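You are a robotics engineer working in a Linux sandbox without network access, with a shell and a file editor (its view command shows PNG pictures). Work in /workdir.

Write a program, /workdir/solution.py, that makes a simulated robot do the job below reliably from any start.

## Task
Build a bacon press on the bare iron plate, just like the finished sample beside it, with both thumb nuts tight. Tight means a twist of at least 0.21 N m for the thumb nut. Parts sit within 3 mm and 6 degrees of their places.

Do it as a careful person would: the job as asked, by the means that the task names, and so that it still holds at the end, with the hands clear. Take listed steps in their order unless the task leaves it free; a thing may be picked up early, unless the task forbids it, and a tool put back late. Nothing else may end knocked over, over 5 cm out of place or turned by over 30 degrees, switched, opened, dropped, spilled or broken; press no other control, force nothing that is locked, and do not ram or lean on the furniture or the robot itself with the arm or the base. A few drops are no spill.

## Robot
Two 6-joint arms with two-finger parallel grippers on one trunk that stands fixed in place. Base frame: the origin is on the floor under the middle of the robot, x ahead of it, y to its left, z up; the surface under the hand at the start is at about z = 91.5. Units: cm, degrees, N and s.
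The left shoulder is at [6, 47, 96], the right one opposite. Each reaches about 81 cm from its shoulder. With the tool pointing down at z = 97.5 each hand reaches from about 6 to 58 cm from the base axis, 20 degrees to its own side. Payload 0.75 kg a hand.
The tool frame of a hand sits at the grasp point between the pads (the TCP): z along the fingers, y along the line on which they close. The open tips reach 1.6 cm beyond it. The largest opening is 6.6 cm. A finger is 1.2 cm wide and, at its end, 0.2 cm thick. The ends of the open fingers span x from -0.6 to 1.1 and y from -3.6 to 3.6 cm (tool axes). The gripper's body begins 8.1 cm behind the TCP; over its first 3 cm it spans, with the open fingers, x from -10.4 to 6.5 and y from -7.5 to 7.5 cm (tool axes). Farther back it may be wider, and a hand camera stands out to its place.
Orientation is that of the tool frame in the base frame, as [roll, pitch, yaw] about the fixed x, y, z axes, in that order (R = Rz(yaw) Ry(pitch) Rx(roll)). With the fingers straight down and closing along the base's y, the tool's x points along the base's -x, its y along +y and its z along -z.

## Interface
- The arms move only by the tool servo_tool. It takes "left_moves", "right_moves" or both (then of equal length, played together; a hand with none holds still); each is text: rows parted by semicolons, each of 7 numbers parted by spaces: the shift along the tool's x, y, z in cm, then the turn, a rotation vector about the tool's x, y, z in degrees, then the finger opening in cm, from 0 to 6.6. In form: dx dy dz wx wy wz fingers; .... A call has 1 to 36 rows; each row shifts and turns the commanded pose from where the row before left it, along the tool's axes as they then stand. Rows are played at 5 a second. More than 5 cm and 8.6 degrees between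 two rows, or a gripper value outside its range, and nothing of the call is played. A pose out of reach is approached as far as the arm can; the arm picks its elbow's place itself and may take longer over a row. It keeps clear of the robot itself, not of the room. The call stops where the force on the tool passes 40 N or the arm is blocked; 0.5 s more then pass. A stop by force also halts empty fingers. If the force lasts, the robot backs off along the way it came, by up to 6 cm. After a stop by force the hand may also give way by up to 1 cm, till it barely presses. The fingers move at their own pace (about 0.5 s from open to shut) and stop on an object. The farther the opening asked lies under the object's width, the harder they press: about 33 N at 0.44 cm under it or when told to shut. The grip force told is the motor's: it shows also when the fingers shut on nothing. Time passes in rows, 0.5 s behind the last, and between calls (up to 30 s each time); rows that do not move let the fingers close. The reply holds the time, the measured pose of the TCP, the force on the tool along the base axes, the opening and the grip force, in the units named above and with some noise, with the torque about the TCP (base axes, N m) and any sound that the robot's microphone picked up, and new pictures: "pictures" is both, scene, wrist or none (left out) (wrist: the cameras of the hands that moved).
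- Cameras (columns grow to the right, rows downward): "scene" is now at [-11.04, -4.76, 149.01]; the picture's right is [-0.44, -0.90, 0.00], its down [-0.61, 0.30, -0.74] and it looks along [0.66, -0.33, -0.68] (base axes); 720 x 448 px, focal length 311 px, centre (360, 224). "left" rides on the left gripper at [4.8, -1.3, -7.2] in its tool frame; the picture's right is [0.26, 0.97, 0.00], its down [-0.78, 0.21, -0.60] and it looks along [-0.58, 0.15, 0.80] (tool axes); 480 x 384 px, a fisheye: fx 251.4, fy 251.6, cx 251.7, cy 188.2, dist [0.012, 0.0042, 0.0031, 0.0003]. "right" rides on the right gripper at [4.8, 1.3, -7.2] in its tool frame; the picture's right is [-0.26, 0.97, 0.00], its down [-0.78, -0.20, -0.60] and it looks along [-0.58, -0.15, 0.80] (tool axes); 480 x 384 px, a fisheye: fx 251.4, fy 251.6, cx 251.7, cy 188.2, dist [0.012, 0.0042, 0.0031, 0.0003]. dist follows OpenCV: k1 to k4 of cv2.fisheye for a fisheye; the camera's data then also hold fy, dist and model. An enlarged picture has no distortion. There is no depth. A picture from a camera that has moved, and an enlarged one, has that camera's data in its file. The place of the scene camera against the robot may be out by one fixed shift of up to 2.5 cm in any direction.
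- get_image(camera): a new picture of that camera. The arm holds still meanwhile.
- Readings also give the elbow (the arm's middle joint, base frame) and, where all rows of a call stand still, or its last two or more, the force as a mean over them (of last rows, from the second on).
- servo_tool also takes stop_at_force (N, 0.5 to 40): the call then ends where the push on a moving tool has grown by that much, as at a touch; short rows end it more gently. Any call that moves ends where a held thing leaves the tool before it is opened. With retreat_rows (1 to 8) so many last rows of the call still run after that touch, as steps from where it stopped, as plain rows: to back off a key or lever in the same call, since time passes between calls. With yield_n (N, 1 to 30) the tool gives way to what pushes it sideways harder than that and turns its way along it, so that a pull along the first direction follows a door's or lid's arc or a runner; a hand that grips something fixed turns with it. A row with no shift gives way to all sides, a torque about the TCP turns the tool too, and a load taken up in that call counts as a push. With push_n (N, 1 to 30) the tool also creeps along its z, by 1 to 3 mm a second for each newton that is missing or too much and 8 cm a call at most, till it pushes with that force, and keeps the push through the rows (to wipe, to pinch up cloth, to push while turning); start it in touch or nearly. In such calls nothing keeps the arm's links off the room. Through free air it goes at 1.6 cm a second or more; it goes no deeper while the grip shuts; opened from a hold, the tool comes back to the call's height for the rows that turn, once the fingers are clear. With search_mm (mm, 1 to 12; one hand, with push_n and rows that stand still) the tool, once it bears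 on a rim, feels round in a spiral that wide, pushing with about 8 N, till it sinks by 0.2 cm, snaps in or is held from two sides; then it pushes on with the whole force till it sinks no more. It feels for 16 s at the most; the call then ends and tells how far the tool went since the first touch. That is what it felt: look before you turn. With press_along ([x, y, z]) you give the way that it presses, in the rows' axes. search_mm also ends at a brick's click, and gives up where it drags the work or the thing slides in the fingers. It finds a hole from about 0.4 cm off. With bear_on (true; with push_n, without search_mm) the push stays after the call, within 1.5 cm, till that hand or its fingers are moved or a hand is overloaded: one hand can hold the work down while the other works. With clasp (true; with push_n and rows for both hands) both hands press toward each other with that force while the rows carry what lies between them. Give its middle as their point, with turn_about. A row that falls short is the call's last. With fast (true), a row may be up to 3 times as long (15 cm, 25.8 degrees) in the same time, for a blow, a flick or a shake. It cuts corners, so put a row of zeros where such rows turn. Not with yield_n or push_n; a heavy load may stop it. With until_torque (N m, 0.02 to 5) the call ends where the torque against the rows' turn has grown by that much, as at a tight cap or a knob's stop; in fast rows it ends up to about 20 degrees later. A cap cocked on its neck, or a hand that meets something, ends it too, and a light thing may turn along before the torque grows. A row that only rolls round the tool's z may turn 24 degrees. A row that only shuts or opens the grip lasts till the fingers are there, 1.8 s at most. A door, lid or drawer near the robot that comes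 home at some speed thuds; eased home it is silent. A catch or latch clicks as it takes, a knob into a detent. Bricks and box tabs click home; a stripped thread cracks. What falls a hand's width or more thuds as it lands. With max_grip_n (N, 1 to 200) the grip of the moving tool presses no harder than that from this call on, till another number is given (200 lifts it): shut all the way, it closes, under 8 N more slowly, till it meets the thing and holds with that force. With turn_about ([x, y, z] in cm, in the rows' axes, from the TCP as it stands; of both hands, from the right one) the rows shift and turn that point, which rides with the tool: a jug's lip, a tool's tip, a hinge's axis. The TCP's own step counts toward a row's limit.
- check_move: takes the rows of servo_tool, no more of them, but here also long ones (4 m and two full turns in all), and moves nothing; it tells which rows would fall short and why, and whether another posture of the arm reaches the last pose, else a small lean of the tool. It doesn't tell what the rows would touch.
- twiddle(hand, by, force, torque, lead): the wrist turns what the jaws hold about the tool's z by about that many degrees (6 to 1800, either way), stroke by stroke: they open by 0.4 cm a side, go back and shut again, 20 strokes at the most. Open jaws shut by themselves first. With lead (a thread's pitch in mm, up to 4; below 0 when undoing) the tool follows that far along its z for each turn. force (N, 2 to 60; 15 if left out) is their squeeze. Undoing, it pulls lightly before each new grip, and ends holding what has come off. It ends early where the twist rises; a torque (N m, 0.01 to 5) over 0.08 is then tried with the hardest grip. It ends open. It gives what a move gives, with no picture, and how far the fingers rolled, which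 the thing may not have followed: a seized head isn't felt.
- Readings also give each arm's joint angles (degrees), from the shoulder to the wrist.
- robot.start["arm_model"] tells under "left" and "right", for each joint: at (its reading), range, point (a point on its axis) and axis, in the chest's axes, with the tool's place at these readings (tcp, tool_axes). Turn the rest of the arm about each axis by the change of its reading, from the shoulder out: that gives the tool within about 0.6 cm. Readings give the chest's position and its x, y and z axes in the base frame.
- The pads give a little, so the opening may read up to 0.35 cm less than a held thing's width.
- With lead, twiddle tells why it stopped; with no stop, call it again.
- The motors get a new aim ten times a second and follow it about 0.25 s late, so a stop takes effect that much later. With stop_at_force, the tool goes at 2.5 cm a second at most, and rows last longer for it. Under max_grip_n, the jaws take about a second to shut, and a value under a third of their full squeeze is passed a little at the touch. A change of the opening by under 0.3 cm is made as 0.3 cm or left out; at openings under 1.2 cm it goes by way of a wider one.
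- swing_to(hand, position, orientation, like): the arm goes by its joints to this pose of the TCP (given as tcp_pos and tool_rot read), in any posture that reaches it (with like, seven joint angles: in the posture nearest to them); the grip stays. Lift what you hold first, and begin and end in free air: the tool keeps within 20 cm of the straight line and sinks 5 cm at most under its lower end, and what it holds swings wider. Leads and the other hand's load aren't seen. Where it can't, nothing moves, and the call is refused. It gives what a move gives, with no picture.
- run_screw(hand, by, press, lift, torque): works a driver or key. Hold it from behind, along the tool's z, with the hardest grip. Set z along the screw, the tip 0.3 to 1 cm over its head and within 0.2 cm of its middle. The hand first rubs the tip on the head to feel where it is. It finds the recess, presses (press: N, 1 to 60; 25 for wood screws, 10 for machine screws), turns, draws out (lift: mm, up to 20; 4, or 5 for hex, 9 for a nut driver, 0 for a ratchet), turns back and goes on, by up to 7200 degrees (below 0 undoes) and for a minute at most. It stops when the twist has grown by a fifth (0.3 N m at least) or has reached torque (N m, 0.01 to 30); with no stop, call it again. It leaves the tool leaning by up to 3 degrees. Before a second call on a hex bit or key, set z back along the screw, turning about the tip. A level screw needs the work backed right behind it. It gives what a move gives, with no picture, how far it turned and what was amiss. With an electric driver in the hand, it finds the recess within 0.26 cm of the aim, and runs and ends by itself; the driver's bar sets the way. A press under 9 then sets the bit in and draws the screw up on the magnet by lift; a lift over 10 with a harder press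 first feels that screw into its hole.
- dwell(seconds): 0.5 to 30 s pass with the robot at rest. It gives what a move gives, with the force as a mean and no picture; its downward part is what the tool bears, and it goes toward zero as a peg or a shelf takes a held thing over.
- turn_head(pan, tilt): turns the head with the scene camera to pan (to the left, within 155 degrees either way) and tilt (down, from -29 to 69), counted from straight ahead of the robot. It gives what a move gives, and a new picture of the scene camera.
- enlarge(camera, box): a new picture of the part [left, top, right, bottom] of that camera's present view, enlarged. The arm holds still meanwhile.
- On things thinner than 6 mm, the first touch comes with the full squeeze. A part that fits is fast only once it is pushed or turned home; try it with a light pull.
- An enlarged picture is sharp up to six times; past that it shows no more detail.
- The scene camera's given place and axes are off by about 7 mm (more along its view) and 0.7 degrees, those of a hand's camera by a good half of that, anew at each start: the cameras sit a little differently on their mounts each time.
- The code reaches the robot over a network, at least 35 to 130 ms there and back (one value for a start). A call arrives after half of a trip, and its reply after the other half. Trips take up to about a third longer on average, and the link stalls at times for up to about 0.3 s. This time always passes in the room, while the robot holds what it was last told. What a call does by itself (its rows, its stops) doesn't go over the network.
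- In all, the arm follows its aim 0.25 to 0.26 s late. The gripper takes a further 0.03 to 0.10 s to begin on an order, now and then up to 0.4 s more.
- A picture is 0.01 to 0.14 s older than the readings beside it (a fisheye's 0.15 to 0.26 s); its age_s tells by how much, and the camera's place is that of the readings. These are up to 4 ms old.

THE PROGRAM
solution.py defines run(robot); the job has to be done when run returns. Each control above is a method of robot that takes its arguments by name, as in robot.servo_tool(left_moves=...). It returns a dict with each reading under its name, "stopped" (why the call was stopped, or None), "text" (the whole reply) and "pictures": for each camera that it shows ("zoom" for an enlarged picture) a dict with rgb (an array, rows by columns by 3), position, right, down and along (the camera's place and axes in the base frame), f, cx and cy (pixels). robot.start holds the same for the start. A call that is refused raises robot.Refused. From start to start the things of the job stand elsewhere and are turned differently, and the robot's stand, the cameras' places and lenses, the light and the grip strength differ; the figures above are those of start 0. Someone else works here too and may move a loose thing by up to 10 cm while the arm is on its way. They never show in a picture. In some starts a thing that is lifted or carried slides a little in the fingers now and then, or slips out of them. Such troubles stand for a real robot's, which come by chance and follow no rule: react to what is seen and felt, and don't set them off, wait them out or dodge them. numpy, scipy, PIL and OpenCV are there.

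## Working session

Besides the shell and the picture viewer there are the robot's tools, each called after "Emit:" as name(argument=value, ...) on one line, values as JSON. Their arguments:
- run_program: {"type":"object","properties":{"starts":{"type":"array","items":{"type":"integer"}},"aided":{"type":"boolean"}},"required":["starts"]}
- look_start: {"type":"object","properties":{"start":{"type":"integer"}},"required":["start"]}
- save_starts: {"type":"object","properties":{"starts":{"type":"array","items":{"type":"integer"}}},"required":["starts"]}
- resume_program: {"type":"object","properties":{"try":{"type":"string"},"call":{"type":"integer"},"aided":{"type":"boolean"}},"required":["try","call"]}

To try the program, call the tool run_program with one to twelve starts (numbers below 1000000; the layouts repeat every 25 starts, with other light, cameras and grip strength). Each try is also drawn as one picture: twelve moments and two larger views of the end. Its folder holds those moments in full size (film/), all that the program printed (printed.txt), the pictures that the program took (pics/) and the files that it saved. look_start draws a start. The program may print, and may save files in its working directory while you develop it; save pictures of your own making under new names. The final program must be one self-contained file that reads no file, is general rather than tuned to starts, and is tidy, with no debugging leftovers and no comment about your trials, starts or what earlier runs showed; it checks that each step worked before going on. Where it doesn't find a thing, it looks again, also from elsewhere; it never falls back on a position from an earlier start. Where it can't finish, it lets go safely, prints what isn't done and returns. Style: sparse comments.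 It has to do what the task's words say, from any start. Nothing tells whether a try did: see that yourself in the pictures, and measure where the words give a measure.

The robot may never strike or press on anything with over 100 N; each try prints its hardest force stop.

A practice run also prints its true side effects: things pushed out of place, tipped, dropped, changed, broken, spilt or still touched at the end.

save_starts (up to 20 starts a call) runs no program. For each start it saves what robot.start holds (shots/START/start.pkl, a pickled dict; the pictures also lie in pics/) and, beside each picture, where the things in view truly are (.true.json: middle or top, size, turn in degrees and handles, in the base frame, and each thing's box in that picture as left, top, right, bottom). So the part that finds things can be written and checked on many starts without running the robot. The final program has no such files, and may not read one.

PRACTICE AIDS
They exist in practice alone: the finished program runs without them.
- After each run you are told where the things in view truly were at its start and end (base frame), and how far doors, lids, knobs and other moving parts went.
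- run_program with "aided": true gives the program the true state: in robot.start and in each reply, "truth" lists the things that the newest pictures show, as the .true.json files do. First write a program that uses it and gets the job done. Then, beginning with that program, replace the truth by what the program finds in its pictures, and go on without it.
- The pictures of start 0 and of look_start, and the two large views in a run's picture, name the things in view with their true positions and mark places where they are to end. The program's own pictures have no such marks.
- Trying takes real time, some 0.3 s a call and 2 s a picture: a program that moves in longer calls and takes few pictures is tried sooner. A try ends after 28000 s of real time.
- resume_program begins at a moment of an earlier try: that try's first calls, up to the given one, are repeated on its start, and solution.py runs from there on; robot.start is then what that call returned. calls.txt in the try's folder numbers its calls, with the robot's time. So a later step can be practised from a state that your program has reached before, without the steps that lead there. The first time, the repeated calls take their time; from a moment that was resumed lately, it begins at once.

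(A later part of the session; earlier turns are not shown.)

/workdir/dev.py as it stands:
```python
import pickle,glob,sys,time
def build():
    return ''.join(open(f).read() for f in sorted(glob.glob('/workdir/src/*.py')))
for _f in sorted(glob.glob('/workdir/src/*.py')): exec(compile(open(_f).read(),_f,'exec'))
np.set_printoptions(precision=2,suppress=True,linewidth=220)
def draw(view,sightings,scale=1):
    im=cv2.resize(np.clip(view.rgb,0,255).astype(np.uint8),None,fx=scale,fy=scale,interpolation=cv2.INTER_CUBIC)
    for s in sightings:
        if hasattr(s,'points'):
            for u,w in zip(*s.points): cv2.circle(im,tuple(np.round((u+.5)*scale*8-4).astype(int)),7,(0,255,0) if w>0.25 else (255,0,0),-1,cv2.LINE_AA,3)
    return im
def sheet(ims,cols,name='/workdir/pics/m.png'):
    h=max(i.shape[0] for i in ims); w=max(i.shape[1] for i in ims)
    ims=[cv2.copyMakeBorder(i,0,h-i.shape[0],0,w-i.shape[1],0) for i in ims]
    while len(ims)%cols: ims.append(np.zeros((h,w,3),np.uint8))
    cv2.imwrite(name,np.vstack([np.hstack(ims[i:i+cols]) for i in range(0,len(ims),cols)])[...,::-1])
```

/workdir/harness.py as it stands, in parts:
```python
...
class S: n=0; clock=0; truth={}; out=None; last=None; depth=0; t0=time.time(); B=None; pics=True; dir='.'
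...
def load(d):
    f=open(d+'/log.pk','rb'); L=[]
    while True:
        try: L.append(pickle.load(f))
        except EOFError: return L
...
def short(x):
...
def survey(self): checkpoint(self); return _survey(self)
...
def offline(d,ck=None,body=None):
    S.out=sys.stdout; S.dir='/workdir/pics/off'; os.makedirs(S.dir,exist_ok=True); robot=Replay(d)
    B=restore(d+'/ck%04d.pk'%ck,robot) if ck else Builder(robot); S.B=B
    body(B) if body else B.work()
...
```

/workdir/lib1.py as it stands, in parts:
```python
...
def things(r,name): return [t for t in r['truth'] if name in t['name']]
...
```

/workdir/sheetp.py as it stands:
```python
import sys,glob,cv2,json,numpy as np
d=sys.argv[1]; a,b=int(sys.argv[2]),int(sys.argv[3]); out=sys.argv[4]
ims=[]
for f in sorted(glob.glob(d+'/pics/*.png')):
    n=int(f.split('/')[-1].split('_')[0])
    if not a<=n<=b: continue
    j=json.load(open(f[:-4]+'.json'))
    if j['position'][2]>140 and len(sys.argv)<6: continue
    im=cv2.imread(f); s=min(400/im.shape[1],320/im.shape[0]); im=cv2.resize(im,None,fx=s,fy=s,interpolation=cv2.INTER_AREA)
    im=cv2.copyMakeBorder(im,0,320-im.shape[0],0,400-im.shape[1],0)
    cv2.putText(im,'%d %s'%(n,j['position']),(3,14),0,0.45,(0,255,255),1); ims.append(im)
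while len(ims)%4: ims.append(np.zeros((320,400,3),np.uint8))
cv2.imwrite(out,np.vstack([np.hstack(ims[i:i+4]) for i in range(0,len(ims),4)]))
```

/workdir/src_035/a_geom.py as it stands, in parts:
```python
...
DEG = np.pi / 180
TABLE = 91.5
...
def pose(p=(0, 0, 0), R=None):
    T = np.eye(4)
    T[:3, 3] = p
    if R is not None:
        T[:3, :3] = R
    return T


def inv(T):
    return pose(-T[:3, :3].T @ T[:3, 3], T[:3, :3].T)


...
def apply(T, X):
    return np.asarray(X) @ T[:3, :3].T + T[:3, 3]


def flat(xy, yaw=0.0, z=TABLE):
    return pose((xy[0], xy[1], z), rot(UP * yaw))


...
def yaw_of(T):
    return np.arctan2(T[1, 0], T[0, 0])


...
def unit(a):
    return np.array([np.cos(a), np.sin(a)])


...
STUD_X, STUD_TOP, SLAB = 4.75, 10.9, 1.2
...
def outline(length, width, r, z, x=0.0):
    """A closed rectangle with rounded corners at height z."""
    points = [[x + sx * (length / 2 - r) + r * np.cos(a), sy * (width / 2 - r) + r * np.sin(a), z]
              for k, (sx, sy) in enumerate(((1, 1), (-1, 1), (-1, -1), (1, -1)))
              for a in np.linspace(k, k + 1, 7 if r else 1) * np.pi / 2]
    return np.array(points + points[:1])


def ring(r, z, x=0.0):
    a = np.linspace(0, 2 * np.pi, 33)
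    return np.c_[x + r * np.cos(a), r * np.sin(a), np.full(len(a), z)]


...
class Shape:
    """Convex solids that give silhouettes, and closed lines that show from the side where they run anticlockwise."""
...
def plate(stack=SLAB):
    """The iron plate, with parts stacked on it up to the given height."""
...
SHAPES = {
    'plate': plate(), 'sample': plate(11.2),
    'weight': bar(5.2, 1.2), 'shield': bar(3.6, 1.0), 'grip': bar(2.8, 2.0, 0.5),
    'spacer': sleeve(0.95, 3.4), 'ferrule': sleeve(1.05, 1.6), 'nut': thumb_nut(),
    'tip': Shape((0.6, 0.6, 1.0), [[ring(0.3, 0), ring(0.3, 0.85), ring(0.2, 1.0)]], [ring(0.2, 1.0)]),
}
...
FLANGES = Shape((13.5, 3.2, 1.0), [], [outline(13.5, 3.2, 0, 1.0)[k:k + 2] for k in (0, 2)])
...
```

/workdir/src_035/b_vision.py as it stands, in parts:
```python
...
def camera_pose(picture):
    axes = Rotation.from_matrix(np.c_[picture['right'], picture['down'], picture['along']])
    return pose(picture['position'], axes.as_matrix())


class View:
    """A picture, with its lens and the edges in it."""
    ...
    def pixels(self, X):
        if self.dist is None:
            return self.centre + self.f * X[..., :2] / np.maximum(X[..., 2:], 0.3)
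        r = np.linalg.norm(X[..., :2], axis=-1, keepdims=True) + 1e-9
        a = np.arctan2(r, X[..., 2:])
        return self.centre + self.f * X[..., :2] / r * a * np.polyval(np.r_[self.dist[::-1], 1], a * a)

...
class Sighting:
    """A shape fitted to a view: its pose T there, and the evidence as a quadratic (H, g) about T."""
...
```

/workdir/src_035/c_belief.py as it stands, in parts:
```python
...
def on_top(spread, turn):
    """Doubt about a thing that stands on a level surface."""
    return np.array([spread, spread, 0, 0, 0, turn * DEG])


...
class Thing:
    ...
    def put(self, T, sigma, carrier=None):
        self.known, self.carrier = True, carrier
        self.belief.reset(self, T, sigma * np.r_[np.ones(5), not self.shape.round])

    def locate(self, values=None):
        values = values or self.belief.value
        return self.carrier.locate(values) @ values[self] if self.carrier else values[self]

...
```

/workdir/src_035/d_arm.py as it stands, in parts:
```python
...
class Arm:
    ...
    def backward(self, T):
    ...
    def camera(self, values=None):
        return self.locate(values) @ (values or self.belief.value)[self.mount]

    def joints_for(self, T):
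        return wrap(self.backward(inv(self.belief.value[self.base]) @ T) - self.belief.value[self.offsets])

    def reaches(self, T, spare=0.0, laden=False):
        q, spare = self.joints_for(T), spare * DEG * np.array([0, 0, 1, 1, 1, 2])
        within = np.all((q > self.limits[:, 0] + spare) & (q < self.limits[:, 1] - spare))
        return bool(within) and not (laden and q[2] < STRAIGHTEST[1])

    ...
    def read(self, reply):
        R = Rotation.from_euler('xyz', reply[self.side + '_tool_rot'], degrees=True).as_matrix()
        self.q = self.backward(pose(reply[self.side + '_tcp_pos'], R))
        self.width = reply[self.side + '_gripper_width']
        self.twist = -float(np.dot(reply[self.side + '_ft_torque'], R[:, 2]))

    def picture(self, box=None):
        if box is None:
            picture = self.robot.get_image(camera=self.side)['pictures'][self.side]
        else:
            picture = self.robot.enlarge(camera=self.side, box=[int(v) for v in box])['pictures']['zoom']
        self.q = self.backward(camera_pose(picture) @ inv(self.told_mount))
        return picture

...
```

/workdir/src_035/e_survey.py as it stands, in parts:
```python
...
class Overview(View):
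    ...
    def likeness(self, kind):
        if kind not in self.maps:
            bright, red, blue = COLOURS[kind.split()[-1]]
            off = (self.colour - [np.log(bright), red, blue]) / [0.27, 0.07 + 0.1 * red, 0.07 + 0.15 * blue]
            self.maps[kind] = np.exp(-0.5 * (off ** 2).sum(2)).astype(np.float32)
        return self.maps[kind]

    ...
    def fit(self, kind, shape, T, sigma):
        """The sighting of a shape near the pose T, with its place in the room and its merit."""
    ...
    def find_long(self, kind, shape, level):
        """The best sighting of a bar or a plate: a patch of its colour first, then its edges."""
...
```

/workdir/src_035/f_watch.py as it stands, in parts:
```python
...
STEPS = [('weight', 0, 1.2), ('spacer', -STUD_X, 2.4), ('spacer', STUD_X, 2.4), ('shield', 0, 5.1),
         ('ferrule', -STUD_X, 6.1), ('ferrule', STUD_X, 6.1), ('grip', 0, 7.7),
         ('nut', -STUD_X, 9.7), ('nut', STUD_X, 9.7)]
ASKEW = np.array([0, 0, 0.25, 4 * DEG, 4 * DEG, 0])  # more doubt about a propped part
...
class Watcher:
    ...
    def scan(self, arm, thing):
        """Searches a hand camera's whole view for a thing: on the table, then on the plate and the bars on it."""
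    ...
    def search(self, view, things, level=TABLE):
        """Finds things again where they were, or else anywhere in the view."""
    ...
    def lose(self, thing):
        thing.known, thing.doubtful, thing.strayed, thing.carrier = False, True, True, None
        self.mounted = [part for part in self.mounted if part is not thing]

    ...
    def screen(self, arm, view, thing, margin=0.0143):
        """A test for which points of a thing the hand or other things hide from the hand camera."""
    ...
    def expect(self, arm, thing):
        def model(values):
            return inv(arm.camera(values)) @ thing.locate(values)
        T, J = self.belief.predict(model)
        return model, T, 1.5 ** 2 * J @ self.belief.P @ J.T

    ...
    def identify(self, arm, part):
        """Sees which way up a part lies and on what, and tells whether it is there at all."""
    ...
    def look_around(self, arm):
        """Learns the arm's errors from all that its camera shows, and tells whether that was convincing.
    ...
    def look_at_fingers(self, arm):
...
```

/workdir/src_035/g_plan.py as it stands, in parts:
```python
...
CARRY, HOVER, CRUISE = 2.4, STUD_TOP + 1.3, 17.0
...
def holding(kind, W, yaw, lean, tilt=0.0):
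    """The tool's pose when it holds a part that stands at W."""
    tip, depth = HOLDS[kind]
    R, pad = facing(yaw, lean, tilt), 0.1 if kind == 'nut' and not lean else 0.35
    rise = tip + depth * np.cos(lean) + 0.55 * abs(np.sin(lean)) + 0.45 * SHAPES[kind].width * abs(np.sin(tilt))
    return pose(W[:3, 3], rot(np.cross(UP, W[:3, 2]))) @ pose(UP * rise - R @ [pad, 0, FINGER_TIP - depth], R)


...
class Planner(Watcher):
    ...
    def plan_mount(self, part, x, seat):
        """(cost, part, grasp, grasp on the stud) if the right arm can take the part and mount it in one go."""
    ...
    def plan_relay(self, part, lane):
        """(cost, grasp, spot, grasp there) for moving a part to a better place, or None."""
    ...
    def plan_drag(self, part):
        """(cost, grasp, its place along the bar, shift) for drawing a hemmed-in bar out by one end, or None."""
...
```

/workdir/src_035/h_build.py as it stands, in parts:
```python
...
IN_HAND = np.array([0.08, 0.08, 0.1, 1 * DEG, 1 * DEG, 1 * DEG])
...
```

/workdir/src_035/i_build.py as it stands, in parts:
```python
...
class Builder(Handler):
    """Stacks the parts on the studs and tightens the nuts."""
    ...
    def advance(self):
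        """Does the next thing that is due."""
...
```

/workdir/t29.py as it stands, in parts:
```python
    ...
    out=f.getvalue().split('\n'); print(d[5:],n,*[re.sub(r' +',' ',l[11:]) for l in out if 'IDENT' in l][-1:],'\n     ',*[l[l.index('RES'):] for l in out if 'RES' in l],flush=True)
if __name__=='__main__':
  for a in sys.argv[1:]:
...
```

```bash
cd /workdir && cat > t43.py <<'E'
from harness import *
import io,contextlib
S.out=open('/dev/null','w')
d='runs/036_start139'
def body(B):
    B.survey()
    arm=B.right
    # how far out can a nut be worked on?
    for r in np.arange(46,52.1,0.5):
        out=[]
        for kind,seat in (('nut',9.7),('ferrule',6.1),('grip',7.7)):
            W=flat(arm.shoulder[:2]+r*unit(0.7),0.7,z=TABLE+HOVER)
            T=holding(kind,W,0.7,0); out.append('%s %d elbow %.0f'%(kind,arm.reaches(T,1),arm.joints_for(T)[2]/DEG))
        print(r,out,file=sys.stderr)
with contextlib.redirect_stdout(io.StringIO()): offline(d,599,body)
E
python3 t43.py; grep -n "STATION\|off_station" src/*.py; cat ed.py
```

```text
src/g_plan.py:19:STATION = 33.0, 47.5  # distances from the shoulder at which a stud can be worked on from straight above
src/g_plan.py:287:    def off_station(self, P):
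src/g_plan.py:290:        return max(STATION[0] - far.min(), far.max() - STATION[1])
src/g_plan.py:309:        for goal in grid[np.abs(self.right.radius(grid) - np.mean(STATION)) < 6]:
src/g_plan.py:314:                off = max(0, *(self.off_station(P) + 1 for P in poses[-2:])) * (0.1 if shunned else 1)
src/i_build.py:235:        if self.off_station(self.plate.locate()) < 0:
def sub(f,a,b):
    f='/workdir/src/'+f; s=open(f).read(); assert s.count(a)==1,(f,a,s.count(a)); open(f,'w').write(s.replace(a,b))
def cut(f,a,b,new):
    f='/workdir/src/'+f; s=open(f).read(); i=s.index(a); j=s.index(b,i+1) if b else len(s); open(f,'w').write(s[:i]+new+s[j:])46.0 ['nut 1 elbow 62', 'ferrule 1 elbow 61', 'grip 1 elbow 61']
46.5 ['nut 1 elbow 60', 'ferrule 1 elbow 59', 'grip 1 elbow 59']
47.0 ['nut 1 elbow 58', 'ferrule 1 elbow 57', 'grip 1 elbow 57']
47.5 ['nut 1 elbow 56', 'ferrule 1 elbow 55', 'grip 1 elbow 55']
48.0 ['nut 1 elbow 54', 'ferrule 1 elbow 53', 'grip 1 elbow 53']
48.5 ['nut 1 elbow 52', 'ferrule 1 elbow 51', 'grip 1 elbow 50']
49.0 ['nut 1 elbow 49', 'ferrule 1 elbow 48', 'grip 1 elbow 48']
49.5 ['nut 1 elbow 46', 'ferrule 1 elbow 45', 'grip 1 elbow 45']
50.0 ['nut 1 elbow 44', 'ferrule 1 elbow 42', 'grip 1 elbow 42']
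50.5 ['nut 1 elbow 40', 'ferrule 1 elbow 39', 'grip 1 elbow 39']
51.0 ['nut 0 elbow 37', 'ferrule 0 elbow 36', 'grip 0 elbow 35']
51.5 ['nut 0 elbow 33', 'ferrule 0 elbow 31', 'grip 0 elbow 31']
52.0 ['nut 0 elbow 28', 'ferrule 0 elbow 25', 'grip 0 elbow 25']
```

Emit:
save_starts(starts=[149,157])

```text
shots/149: start.pkl, pics/000_scene.true.json, pics/000_right.true.json, pics/000_left.true.json
shots/157: start.pkl, pics/000_scene.true.json, pics/000_right.true.json, pics/000_left.true.json
```

```bash
cd /workdir && ls runs/037_start149/pics | grep png | awk -F_ '$1>234' | tr '\n' ' ' | cut -c1-700; python3 sheetp.py runs/037_start149 236 262 pics/a149.png 1; sed -n 210,240p runs/037_start149/calls.txt | tr '\n' ';'
```

```text
235_left.png 236_left.png 238_left.png 239_left.png 241_zoom.png 242_zoom.png 243_zoom.png 244_zoom.png 247_zoom.png 249_zoom.png 255_zoom.png 257_zoom.png 263_zoom.png 265_zoom.png 266_zoom.png 267_zoom.png 268_zoom.png 269_zoom.png 270_zoom.png 271_zoom.png 272_zoom.png 273_zoom.png 275_zoom.png 276_zoom.png 277_zoom.png 278_zoom.png 279_zoom.png 280_zoom.png 281_zoom.png 282_zoom.png 283_zoom.png 284_zoom.png 285_zoom.png 286_zoom.png 288_zoom.png 289_zoom.png 290_zoom.png 291_zoom.png 292_zoom.png 293_zoom.png 294_zoom.png 295_zoom.png 296_zoom.png 297_zoom.png 298_zoom.png 299_zoom.png 301_zoom.png 302_zoom.png 303_zoom.png 304_zoom.png 305_zoom.png 306_zoom.png 307_zoom.png 308_zoom.pn
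210 339.4 s enlarge;211 339.5 s enlarge;212 339.6 s enlarge;213 339.7 s enlarge;214 354.2 s servo_tool;215 354.3 s enlarge;216 355.7 s servo_tool;217 355.8 s enlarge;218 357.3 s servo_tool;219 358.3 s servo_tool;220 359.3 s servo_tool;221 360.8 s servo_tool;222 362.2 s servo_tool;223 362.3 s enlarge;224 368.8 s servo_tool;225 368.9 s enlarge;226 370.5 s servo_tool;227 371.9 s servo_tool;228 372.9 s servo_tool;229 374.3 s servo_tool;230 374.4 s enlarge;231 378.4 s servo_tool;232 378.4 s enlarge;233 378.5 s enlarge;234 378.6 s enlarge;235 378.7 s enlarge;236 386.9 s enlarge;237 387.0 s enlarge;238 387.1 s enlarge;239 387.2 s enlarge;240 395.4 s enlarge;
```

View /workdir/pics/a149.png

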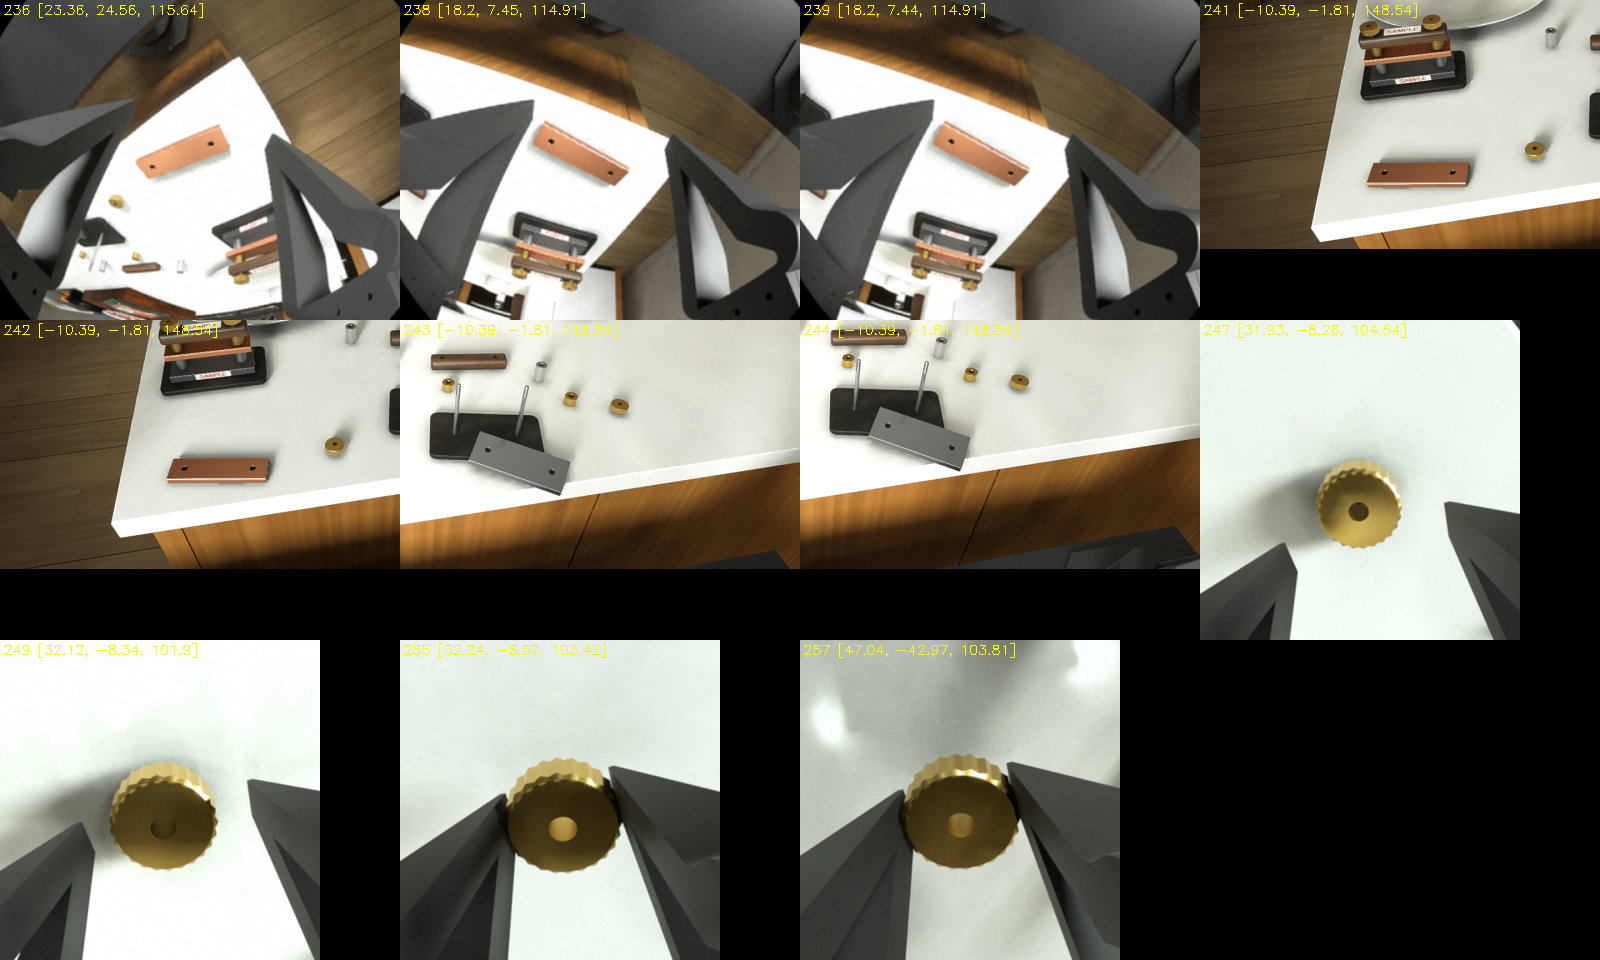

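```bash
cd /workdir && cat > fake.py <<'E'
# a robot that only hands out the saved pictures of an unlogged try
from harness import *
import json
class Fake:
    class Refused(Exception): pass
    def __init__(s,run,start):
        s.d='/workdir/runs/%s/pics/'%run; s.start=pickle.load(open('/workdir/shots/%d/start.pkl'%start,'rb')); s.queue=[]
    def pic(s,n):
        f=glob.glob(s.d+'%03d_*.png'%n)[0]; p=json.load(open(f[:-4]+'.json')); p['rgb']=cv2.imread(f)[...,::-1].copy()
        for k in ('position','right','down','along'): p[k]=np.array(p[k])
        return p
    def any(s):
        p=s.pic(s.queue.pop(0)); return {'pictures':{k:p for k in ('scene','zoom','left','right')}}
    def turn_head(s,**k): return {'pictures':{'scene':s.pic(1)}}
    def enlarge(s,**k): return s.any()
    def get_image(s,**k): return s.any()
def fake(run,start):
    S.out=sys.stdout; S.dir='/workdir/pics/off'; os.makedirs(S.dir,exist_ok=True)
    R=Fake(run,start); return R,Builder(R)
def at(R,arm,n):
    arm.q=arm.backward(camera_pose(R.pic(n))@inv(arm.told_mount))
E
ls runs/037_start149/pics | grep png | awk -F_ '$1<215' | tr '\n' ' '
cat > t44.py <<'E'
from fake import *
R,B=fake('037_start149',149)
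names=sorted(os.path.basename(f) for f in glob.glob(R.d+'*.png'))
def head(n): return R.pic(n)['position'][2]>140
nums=[int(n[:3]) for n in names if int(n[:3])>1]
R.queue=[n for n in nums if head(n)][:4]; B.survey()
for n in [int(x[:3]) for x in names if 'right' in x and 1<int(x[:3])<22]:
    B.right.width=3.0; at(R,B.right,n)
    if not B.right.calibrated: R.queue=[n]; B.look_at_fingers(B.right); B.right.calibrated=True
    R.queue=[n]; B.look_around(B.right)
B.plate.put(flat((39.6,-22.5),-103*DEG),on_top(1,5)); w=B.things[2]; B.lose(w)
R.queue=[241,242,243,244]; B.survey()
B.robot=B.right.robot=B.left.robot=None; ov=B.overview; B.overview=None; pickle.dump(B,open('b149.pk','wb'))
for kind in w.kinds:
    f=ov.find_long(kind,SHAPES[kind],TABLE); print(kind,f.place[:3,3],yaw_of(f.place)/DEG,f.score,f.seen,f.merit)
for z,sig in ((0,on_top(1,5)),(0.9,on_top(1,5)),(0.9,on_top(1,5)+2*ASKEW)):
    f=ov.fit('weight',SHAPES['weight'],flat((32.9,-25.4),57*DEG,TABLE+z),sig); print(f.place[:3,3],yaw_of(f.place)/DEG,f.score,f.seen,f.merit)
U=ov.pixels(apply(inv(ov.camera()),[32.9,-25.4,93.6])).astype(int); print(np.exp(ov.colour[U[1],U[0],0]),ov.colour[U[1],U[0]],ov.likeness('weight')[U[1],U[0]])
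im=np.clip(ov.rgb,0,255).astype(np.uint8); im[~ov.unclaimed]=im[~ov.unclaimed]*[.7,1,.7]; cv2.imwrite('pics/m.png',im[...,::-1])
E
python3 t44.py 2>&1 | cut -c1-260 | grep -v " see "
```

```text
000_left.png 000_right.png 000_scene.png 001_scene.png 003_zoom.png 004_zoom.png 005_zoom.png 006_zoom.png 009_right.png 010_right.png 012_right.png 015_right.png 017_right.png 020_zoom.png 021_zoom.png 022_zoom.png 023_zoom.png 026_zoom.png 028_zoom.png 034_zoom.png 037_zoom.png 043_zoom.png 045_zoom.png 046_zoom.png 047_zoom.png 048_zoom.png 051_zoom.png 053_zoom.png 063_zoom.png 064_zoom.png 065_zoom.png 066_zoom.png 069_right.png 070_zoom.png 072_zoom.png 073_zoom.png 074_zoom.png 075_zoom.png 078_zoom.png 080_zoom.png 085_zoom.png 087_zoom.png 093_zoom.png 096_zoom.png 097_zoom.png 098_zoom.png 099_zoom.png 102_right.png 104_right.png 112_zoom.png 113_zoom.png 114_zoom.png 115_zoom.png 118_left.png 119_left.png 121_left.png 124_left.png 126_left.png 129_zoom.png 130_zoom.png 131_zoom.png 132_zoom.png 135_left.png 137_left.png 146_left.png 148_left.png 155_left.png 157_zoom.png 158_zoom.png 159_zoom.png 160_zoom.png 163_right.png 165_right.png 170_right.png 174_right.png 179_right.png 182_zoom.png 183_zoom.png 184_zoom.png 185_zoom.png 187_right.png 189_right.png 191_right.png 197_right.png 202_zoom.png 203_zoom.png 204_zoom.png 205_zoom.png 207_right.png 208_right.png 210_right.png 211_right.png 214_right.png    0   0.0 survey 1.3s real 3 plate[49.4 -7.6] sample[59.5 12.3] weight[45.1 12.2] spacer[ 64.  -11.9] spacer[ 40.5 -30.5] shield[36.9 11.1] ferrule[ 48.2 -39.9] ferrule[ 55.5 -20.6] grip[ 61.4 -25.7] nut[ 42.7 -22.3] nut[38.  -5.6]
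   0   0.0   offsets [0. 0. 0. 0. 0. 0.] [0. 0. 0. 0. 0. 0.] scene [0.01 1.23 1.23] plate 
   0   0.0 fingers 0.84 [ 0.29 -0.08 -0.07] [ 0.07 -0.05  0.11]
   0   0.0 look_around right -> True 1.0s
   0   0.0 look_around right -> True 0.4s
   0   0.0 look_around right -> True 2.6s
   0   0.0 look_around right -> True 0.5s
   0   0.0 look_around right -> True 0.7s
   0   0.0 survey 1.2s real 7 plate[ 40.  -22.5] sample[57.6 12.9] weight? spacer[ 61.8 -11.4] spacer[ 52.4 -36.1] shield[35.  11.8] ferrule[ 45.6 -39. ] ferrule[ 53.1 -19.9] grip[ 58.8 -25.1] nut[ 40.4 -21.5] nut[35.9 -4.7]
   0   0.0   offsets [ 1.48  0.13  0.17 -3.87 -0.78  3.63] [0. 0. 0. 0. 0. 0.] scene [-1.04  3.05 -0.01] plate 
weight [ 32.53 -25.56  91.5 ] 67.68733293860619 0.2205711329276775 0.6458333333333334 0.2205711329276775
lying weight [ 27.15 -22.27  91.5 ] 89.75325991212345 0.42374423183447474 1.0 0.11978122
[ 33.23 -25.54  91.5 ] 54.206210720509674 0.42143567261327153 0.6 0.42143567261327153
[ 32.57 -25.05  92.4 ] 54.37824867689505 0.43021479307729826 0.5916666666666667 0.43021479307729826
[ 32.7  -25.03  93.01] 56.221130038015694 0.7620122700975551 0.5791666666666667 0.7620122700975551
0.4757572 [-0.74 -0.    0.01] 0.49650377
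```

View /workdir/pics/m.png

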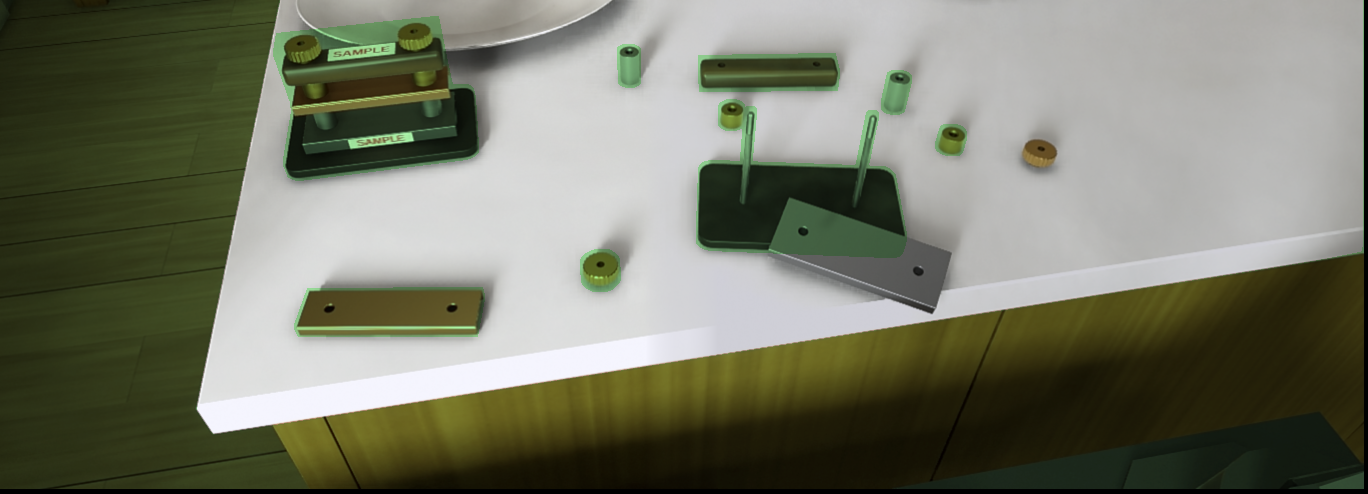

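```bash
cd /workdir && cat > t45.py <<'E'
from fake import *
R,_=fake('037_start149',149)
def fresh():
    B=pickle.load(open('b149.pk','rb')); B.robot=B.right.robot=B.left.robot=R; return B
B=fresh(); w=B.things[2]; L=B.left
# left hand: calibrate, then the scans
L.width=3.0
for n in (118,119,121,124,126):
    at(R,L,n); R.queue=[n]
    B.look_at_fingers(L) if n==118 else B.look_around(L)
L.width=6.6
for a,b in ((222,223),(226,227)):
    at(R,L,a); R.queue=[a]; B.look_around(L); R.queue=[b]; B.scan(L,w); print('SCAN',b,short(w))
if w.known:
  for a,b in ((235,236),(238,239)):
    at(R,L,a); R.queue=[a]; B.look_around(L); R.queue=[b]; print('IDENT',B.identify(L,w),short(w),w.locate()[2,3])
# the true weight
B=fresh(); w=B.things[2]; A=B.right; A.width=6.6
B.things[-2].put(flat((41.9,-45.7)),on_top(1,1))
R.queue=[241,242,243,244]; B.survey()
w.put(flat((32.7,-25.0),56*DEG),on_top(1,5))
at(R,A,207); R.queue=[207]; B.look_around(A); R.queue=[208]; print('IDENT',B.identify(A,w),short(w),w.locate()[:3,2:])
w.doubtful=False
print('mount',B.plan_mount(w,0,1.2)); print('relay',B.plan_relay(w,())); print('drag',B.plan_drag(w))
E
python3 t45.py 2>&1 | cut -c1-220 | grep -v " see \|offsets"
```

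```text
   0   0.0 fingers 0.73 [-0.3   0.56  1.1 ] [ 0.1  -0.14  0.17]
   0   0.0 look_around left -> True 0.3s
   0   0.0 look_around left -> True 0.5s
   0   0.0 look_around left -> True 0.3s
   0   0.0 look_around left -> True 0.4s
   0   0.0 look_around left -> True 0.3s
   0   0.0 survey 0.4s real 1 weight?
SCAN 223 weight?
   0   0.0 look_around left -> False 0.0s
   0   0.0 survey 0.5s real 2 weight?
SCAN 227 weight?
   0   0.0 survey 1.1s real 3 plate[ 39.9 -22.4] sample[57.5 12.9] weight? spacer[ 61.8 -11.4] spacer[ 52.4 -36. ] shield[34.9 11.7] ferrule[ 45.5 -38.9] ferrule[ 53.1 -19.8] grip[ 58.8 -25.1] nut[ 42.1 -45.8] nut[35.8 -
   0   0.0 look_around right -> True 1.6s
   0   0.0 IDENT weight {'weight': '0.65/0.91', 'lying weight': '0.44/1.00'} 
IDENT 0.649988826325856 weight[ 33.2 -25.4] [[ -0.21  33.18]
 [  0.03 -25.37]
 [  0.98  92.58]]
   0   0.0 plan_mount weight[ 33.2 -25.4] -> None 0.1s
mount None
   0   0.0 plan_relay weight[ 33.2 -25.4] -> (6.15,(2.04,right,0.99,0.26,-0.00),T[ 54.  -46.   91.5],(1.54,right,0.79,0.26,-0.00)) 0.5s
relay (np.float64(6.154912305258822), Grasp(cost=np.float64(2.0429247568391453), arm=<dev.Arm object at 0x7f948042eea0>, yaw=np.float64(0.9878156368481079), lean=np.float64(0.2617993877991494), tilt=-0.0), array([[  0.71
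       [  0.71,   0.71,   0.  , -46.  ],
       [  0.  ,   0.  ,   1.  ,  91.5 ],
       [  0.  ,   0.  ,   0.  ,   1.  ]]), Grasp(cost=np.float64(1.5383672920041163), arm=<dev.Arm object at 0x7f948042eea0>, yaw=np.float64(0.7853981633974482), lean=np.float64(0.2617993877991494), tilt=-0.0))
   0   0.0 plan_drag weight[ 33.2 -25.4] -> (0.91,(0.11,right,0.99,0.00,-0.00),-5.50,[0. 4. 0.]) 0.4s
drag (np.float64(0.9120030861858897), Grasp(cost=np.float64(0.11200308618588957), arm=<dev.Arm object at 0x7f948042eea0>, yaw=np.float64(0.9878156368481081), lean=np.float64(0.0), tilt=-0.0), -5.5, array([0., 4., 0.]))
```

```bash
cd /workdir && cat > t46.py <<'E'
from fake import *
import io,contextlib,re
def channel(t=0.3):
    flanges=[[outline(13.5,0.2,0,z)+[0,y,0] for z in (t,1.0)] for y in (-1.7,1.7)]
    web=[outline(13.5,3.6,0,z) for z in (0,t)]
    return Shape((13.5,3.6,1.0),[web]+flanges,[ring(0.39,t,x) for x in (-STUD_X,STUD_X)])
def channel2(t=0.3):
    tops=[outline(13.5,0.2,0,1.0)+[0,y,0] for y in (-1.7,1.7)]
    return Shape((13.5,3.6,1.0),[[outline(13.5,3.6,0,z) for z in (0,1.0)]],tops+[ring(0.39,t,x) for x in (-STUD_X,STUD_X)]+[outline(13.5,3.2,0,t)[k:k+2] for k in (1,3)][:0])
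CANDS={'plain':SHAPES['shield'],'ch':channel(),'ch2':channel2()}
def compare(B,arm,view,sh,tag):
    _,T,cov=B.expect(arm,sh); hid=B.screen(arm,view,sh); out=[]
    sig=np.array([0.6,0.3,0.4,2*DEG,2*DEG,2*DEG])
    for k,s in CANDS.items():
        f=Sighting(view,s,T,np.diag(sig**2),hid); W=arm.camera()@f.T
        out.append('%s %.2f z%.2f fl %.2f'%(k,f.score,W[2,3]-sh.locate()[2,3],Sighting(view,FLANGES,f.T,1e-10*np.eye(6),hid).score))
    print(tag,' | '.join(out),file=sys.stderr)
if __name__=='__main__':
  with contextlib.redirect_stdout(io.StringIO()):
    R,B=fake('037_start157',157); A=B.right
    R.queue=[5,6,7,8]; B.survey(); A.width=3.0
    at(R,A,11); R.queue=[11]; B.look_at_fingers(A)
    for n in (12,14,17,20): at(R,A,n); R.queue=[n]; B.look_around(A)
    T={t.name:t for t in B.things}; sh=T['shield']
    B.plate.put(flat((41.7,-25.6),-104*DEG),on_top(1,5)); T['grip'].put(flat((53,-41.9),-157*DEG),on_top(1,5))
    for t,(n,x,z) in zip(B.things[2:5],STEPS): t.put(pose((x,0,z)),IN_HAND,B.plate); B.mounted.append(t)
    for t in B.things:
        if t.name in('nut','ferrule'): t.known=False
    sh.known=False; A.width=6.6
    for n in (451,475,499): at(R,A,n); R.queue=[n]; B.look_around(A)
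    sh.put(flat((35.2,-17.2),-122*DEG)+B.plate.locate()*0,on_top(0.5,2))
    for n in (452,476,500,524,547,571):
        at(R,A,n); compare(B,A,View(R.pic(n)),sh,'UP far %d'%n)
    A.width=5.2
    for n in (459,461,464,483,485,507,509,531,555,578,601,623):
        at(R,A,n); compare(B,A,View(R.pic(n)),sh,'UP near %d'%n)
    pickle.dump(None,open('/dev/null','wb'))
E
python3 t46.py
cat > t47.py <<'E'
from t46 import *
for d in sys.argv[1:]:
    L=open(d+'/dev.txt').read().split('\n'); cks=sorted(int(f[2:6]) for f in os.listdir(d) if f.startswith('ck'))
    ns=[int(l[:4]) for l in L if re.search(r' take shield',l)]
    for n in ns[-2:]:
        ck=max(c for c in cks if c<=n)
        class Stop(Exception): pass
        def req(self,arm,thing):
            if thing.name=='shield':
                view=View(arm.picture()); compare(self,arm,view,thing,'%s %d %s'%(d[5:],S.n,arm.side)); raise Stop
        Builder.require=req
        try:
            with contextlib.redirect_stdout(io.StringIO()): offline(d,ck,lambda B:(B.survey(),B.advance()))
        except (Stop,SystemExit) as e: pass
E
time python3 t47.py runs/036_start13[0357] runs/036_start14[1246]
```

```text
UP far 452 plain 0.74 z-0.72 fl 0.39 | ch 0.66 z-0.33 fl 0.36 | ch2 0.67 z-0.82 fl 0.47
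UP far 476 plain 0.72 z-0.65 fl 0.37 | ch 0.65 z-0.35 fl 0.36 | ch2 0.66 z-0.72 fl 0.44
UP far 500 plain 0.71 z-0.57 fl 0.41 | ch 0.66 z-0.25 fl 0.38 | ch2 0.67 z-0.66 fl 0.49
UP far 524 plain 0.73 z-0.59 fl 0.36 | ch 0.65 z-0.29 fl 0.33 | ch2 0.66 z-0.69 fl 0.43
UP far 547 plain 0.72 z-0.61 fl 0.40 | ch 0.67 z-0.27 fl 0.38 | ch2 0.68 z-0.71 fl 0.48
UP far 571 plain 0.72 z-0.69 fl 0.39 | ch 0.65 z-0.30 fl 0.36 | ch2 0.66 z-0.69 fl 0.48
UP near 459 plain 0.76 z-0.40 fl 0.53 | ch 0.75 z-0.04 fl 0.69 | ch2 0.68 z-0.40 fl 0.55
UP near 461 plain 0.75 z-0.42 fl 0.56 | ch 0.73 z-0.04 fl 0.68 | ch2 0.68 z-0.41 fl 0.57
UP near 464 plain 0.77 z-0.06 fl 0.64 | ch 0.65 z0.09 fl 0.81 | ch2 0.72 z-0.04 fl 0.66
UP near 483 plain 0.75 z-0.41 fl 0.53 | ch 0.76 z-0.06 fl 0.69 | ch2 0.70 z-0.09 fl 0.68
UP near 485 plain 0.76 z-0.40 fl 0.53 | ch 0.74 z-0.04 fl 0.67 | ch2 0.68 z-0.40 fl 0.55
UP near 507 plain 0.73 z-0.26 fl 0.57 | ch 0.73 z-0.13 fl 0.76 | ch2 0.67 z-0.29 fl 0.56
UP near 509 plain 0.73 z-0.33 fl 0.56 | ch 0.73 z-0.08 fl 0.72 | ch2 0.70 z-0.35 fl 0.59
UP near 531 plain 0.73 z-0.36 fl 0.57 | ch 0.74 z-0.12 fl 0.77 | ch2 0.70 z-0.36 fl 0.60
UP near 555 plain 0.69 z-0.10 fl 0.46 | ch 0.70 z0.10 fl 0.61 | ch2 0.67 z0.10 fl 0.61
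UP near 578 plain 0.74 z0.07 fl 0.55 | ch 0.68 z0.11 fl 0.58 | ch2 0.66 z0.04 fl 0.60
UP near 601 plain 0.74 z0.23 fl 0.50 | ch 0.62 z0.17 fl 0.59 | ch2 0.75 z0.18 fl 0.59
UP near 623 plain 0.67 z0.02 fl 0.37 | ch 0.62 z0.18 fl 0.58 | ch2 0.74 z0.15 fl 0.60
036_start130 359 right plain 0.75 z-0.12 fl 0.08 | ch 0.55 z0.56 fl 0.08 | ch2 0.55 z-0.13 fl 0.08
036_start130 384 right plain 0.72 z-0.10 fl 0.02 | ch 0.39 z0.63 fl 0.33 | ch2 0.47 z0.05 fl 0.03
036_start133 352 right plain 0.71 z0.03 fl 0.05 | ch 0.39 z0.03 fl 0.06 | ch2 0.52 z0.04 fl 0.06
036_start133 376 right plain 0.78 z-0.01 fl 0.06 | ch 0.35 z0.33 fl 0.17 | ch2 0.53 z-0.00 fl 0.06
036_start135 361 right plain 0.78 z-0.17 fl 0.04 | ch 0.42 z0.54 fl 0.42 | ch2 0.52 z-0.05 fl 0.04
036_start135 438 right plain 0.75 z-0.13 fl 0.06 | ch 0.43 z0.49 fl 0.36 | ch2 0.52 z-0.11 fl 0.06
036_start137 357 left plain 0.82 z-0.09 fl 0.02 | ch 0.45 z0.62 fl 0.32 | ch2 0.53 z-0.10 fl 0.03
036_start137 379 right plain 0.80 z-0.17 fl 0.05 | ch 0.45 z0.53 fl 0.44 | ch2 0.56 z-0.19 fl 0.05
036_start141 443 left plain 0.78 z-0.22 fl 0.03 | ch 0.35 z0.16 fl 0.18 | ch2 0.54 z-0.23 fl 0.02
036_start141 467 right plain 0.81 z-0.01 fl 0.03 | ch 0.41 z0.68 fl 0.43 | ch2 0.55 z-0.00 fl 0.03
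036_start142 337 left plain 0.78 z-0.02 fl 0.03 | ch 0.39 z0.07 fl 0.04 | ch2 0.53 z-0.02 fl 0.04
036_start142 357 right plain 0.78 z-0.23 fl 0.04 | ch 0.43 z0.47 fl 0.28 | ch2 0.56 z-0.24 fl 0.03
036_start144 317 left plain 0.78 z-0.24 fl 0.05 | ch 0.30 z0.54 fl 0.09 | ch2 0.54 z-0.24 fl 0.04
036_start144 339 right plain 0.70 z-0.16 fl 0.02 | ch 0.36 z0.07 fl 0.10 | ch2 0.47 z-0.13 fl 0.02
036_start146 235 right plain 0.79 z-0.29 fl 0.06 | ch 0.48 z0.41 fl 0.27 | ch2 0.55 z-0.28 fl 0.06

real	0m29.873s
user	0m32.842s
sys	0m1.699s
```

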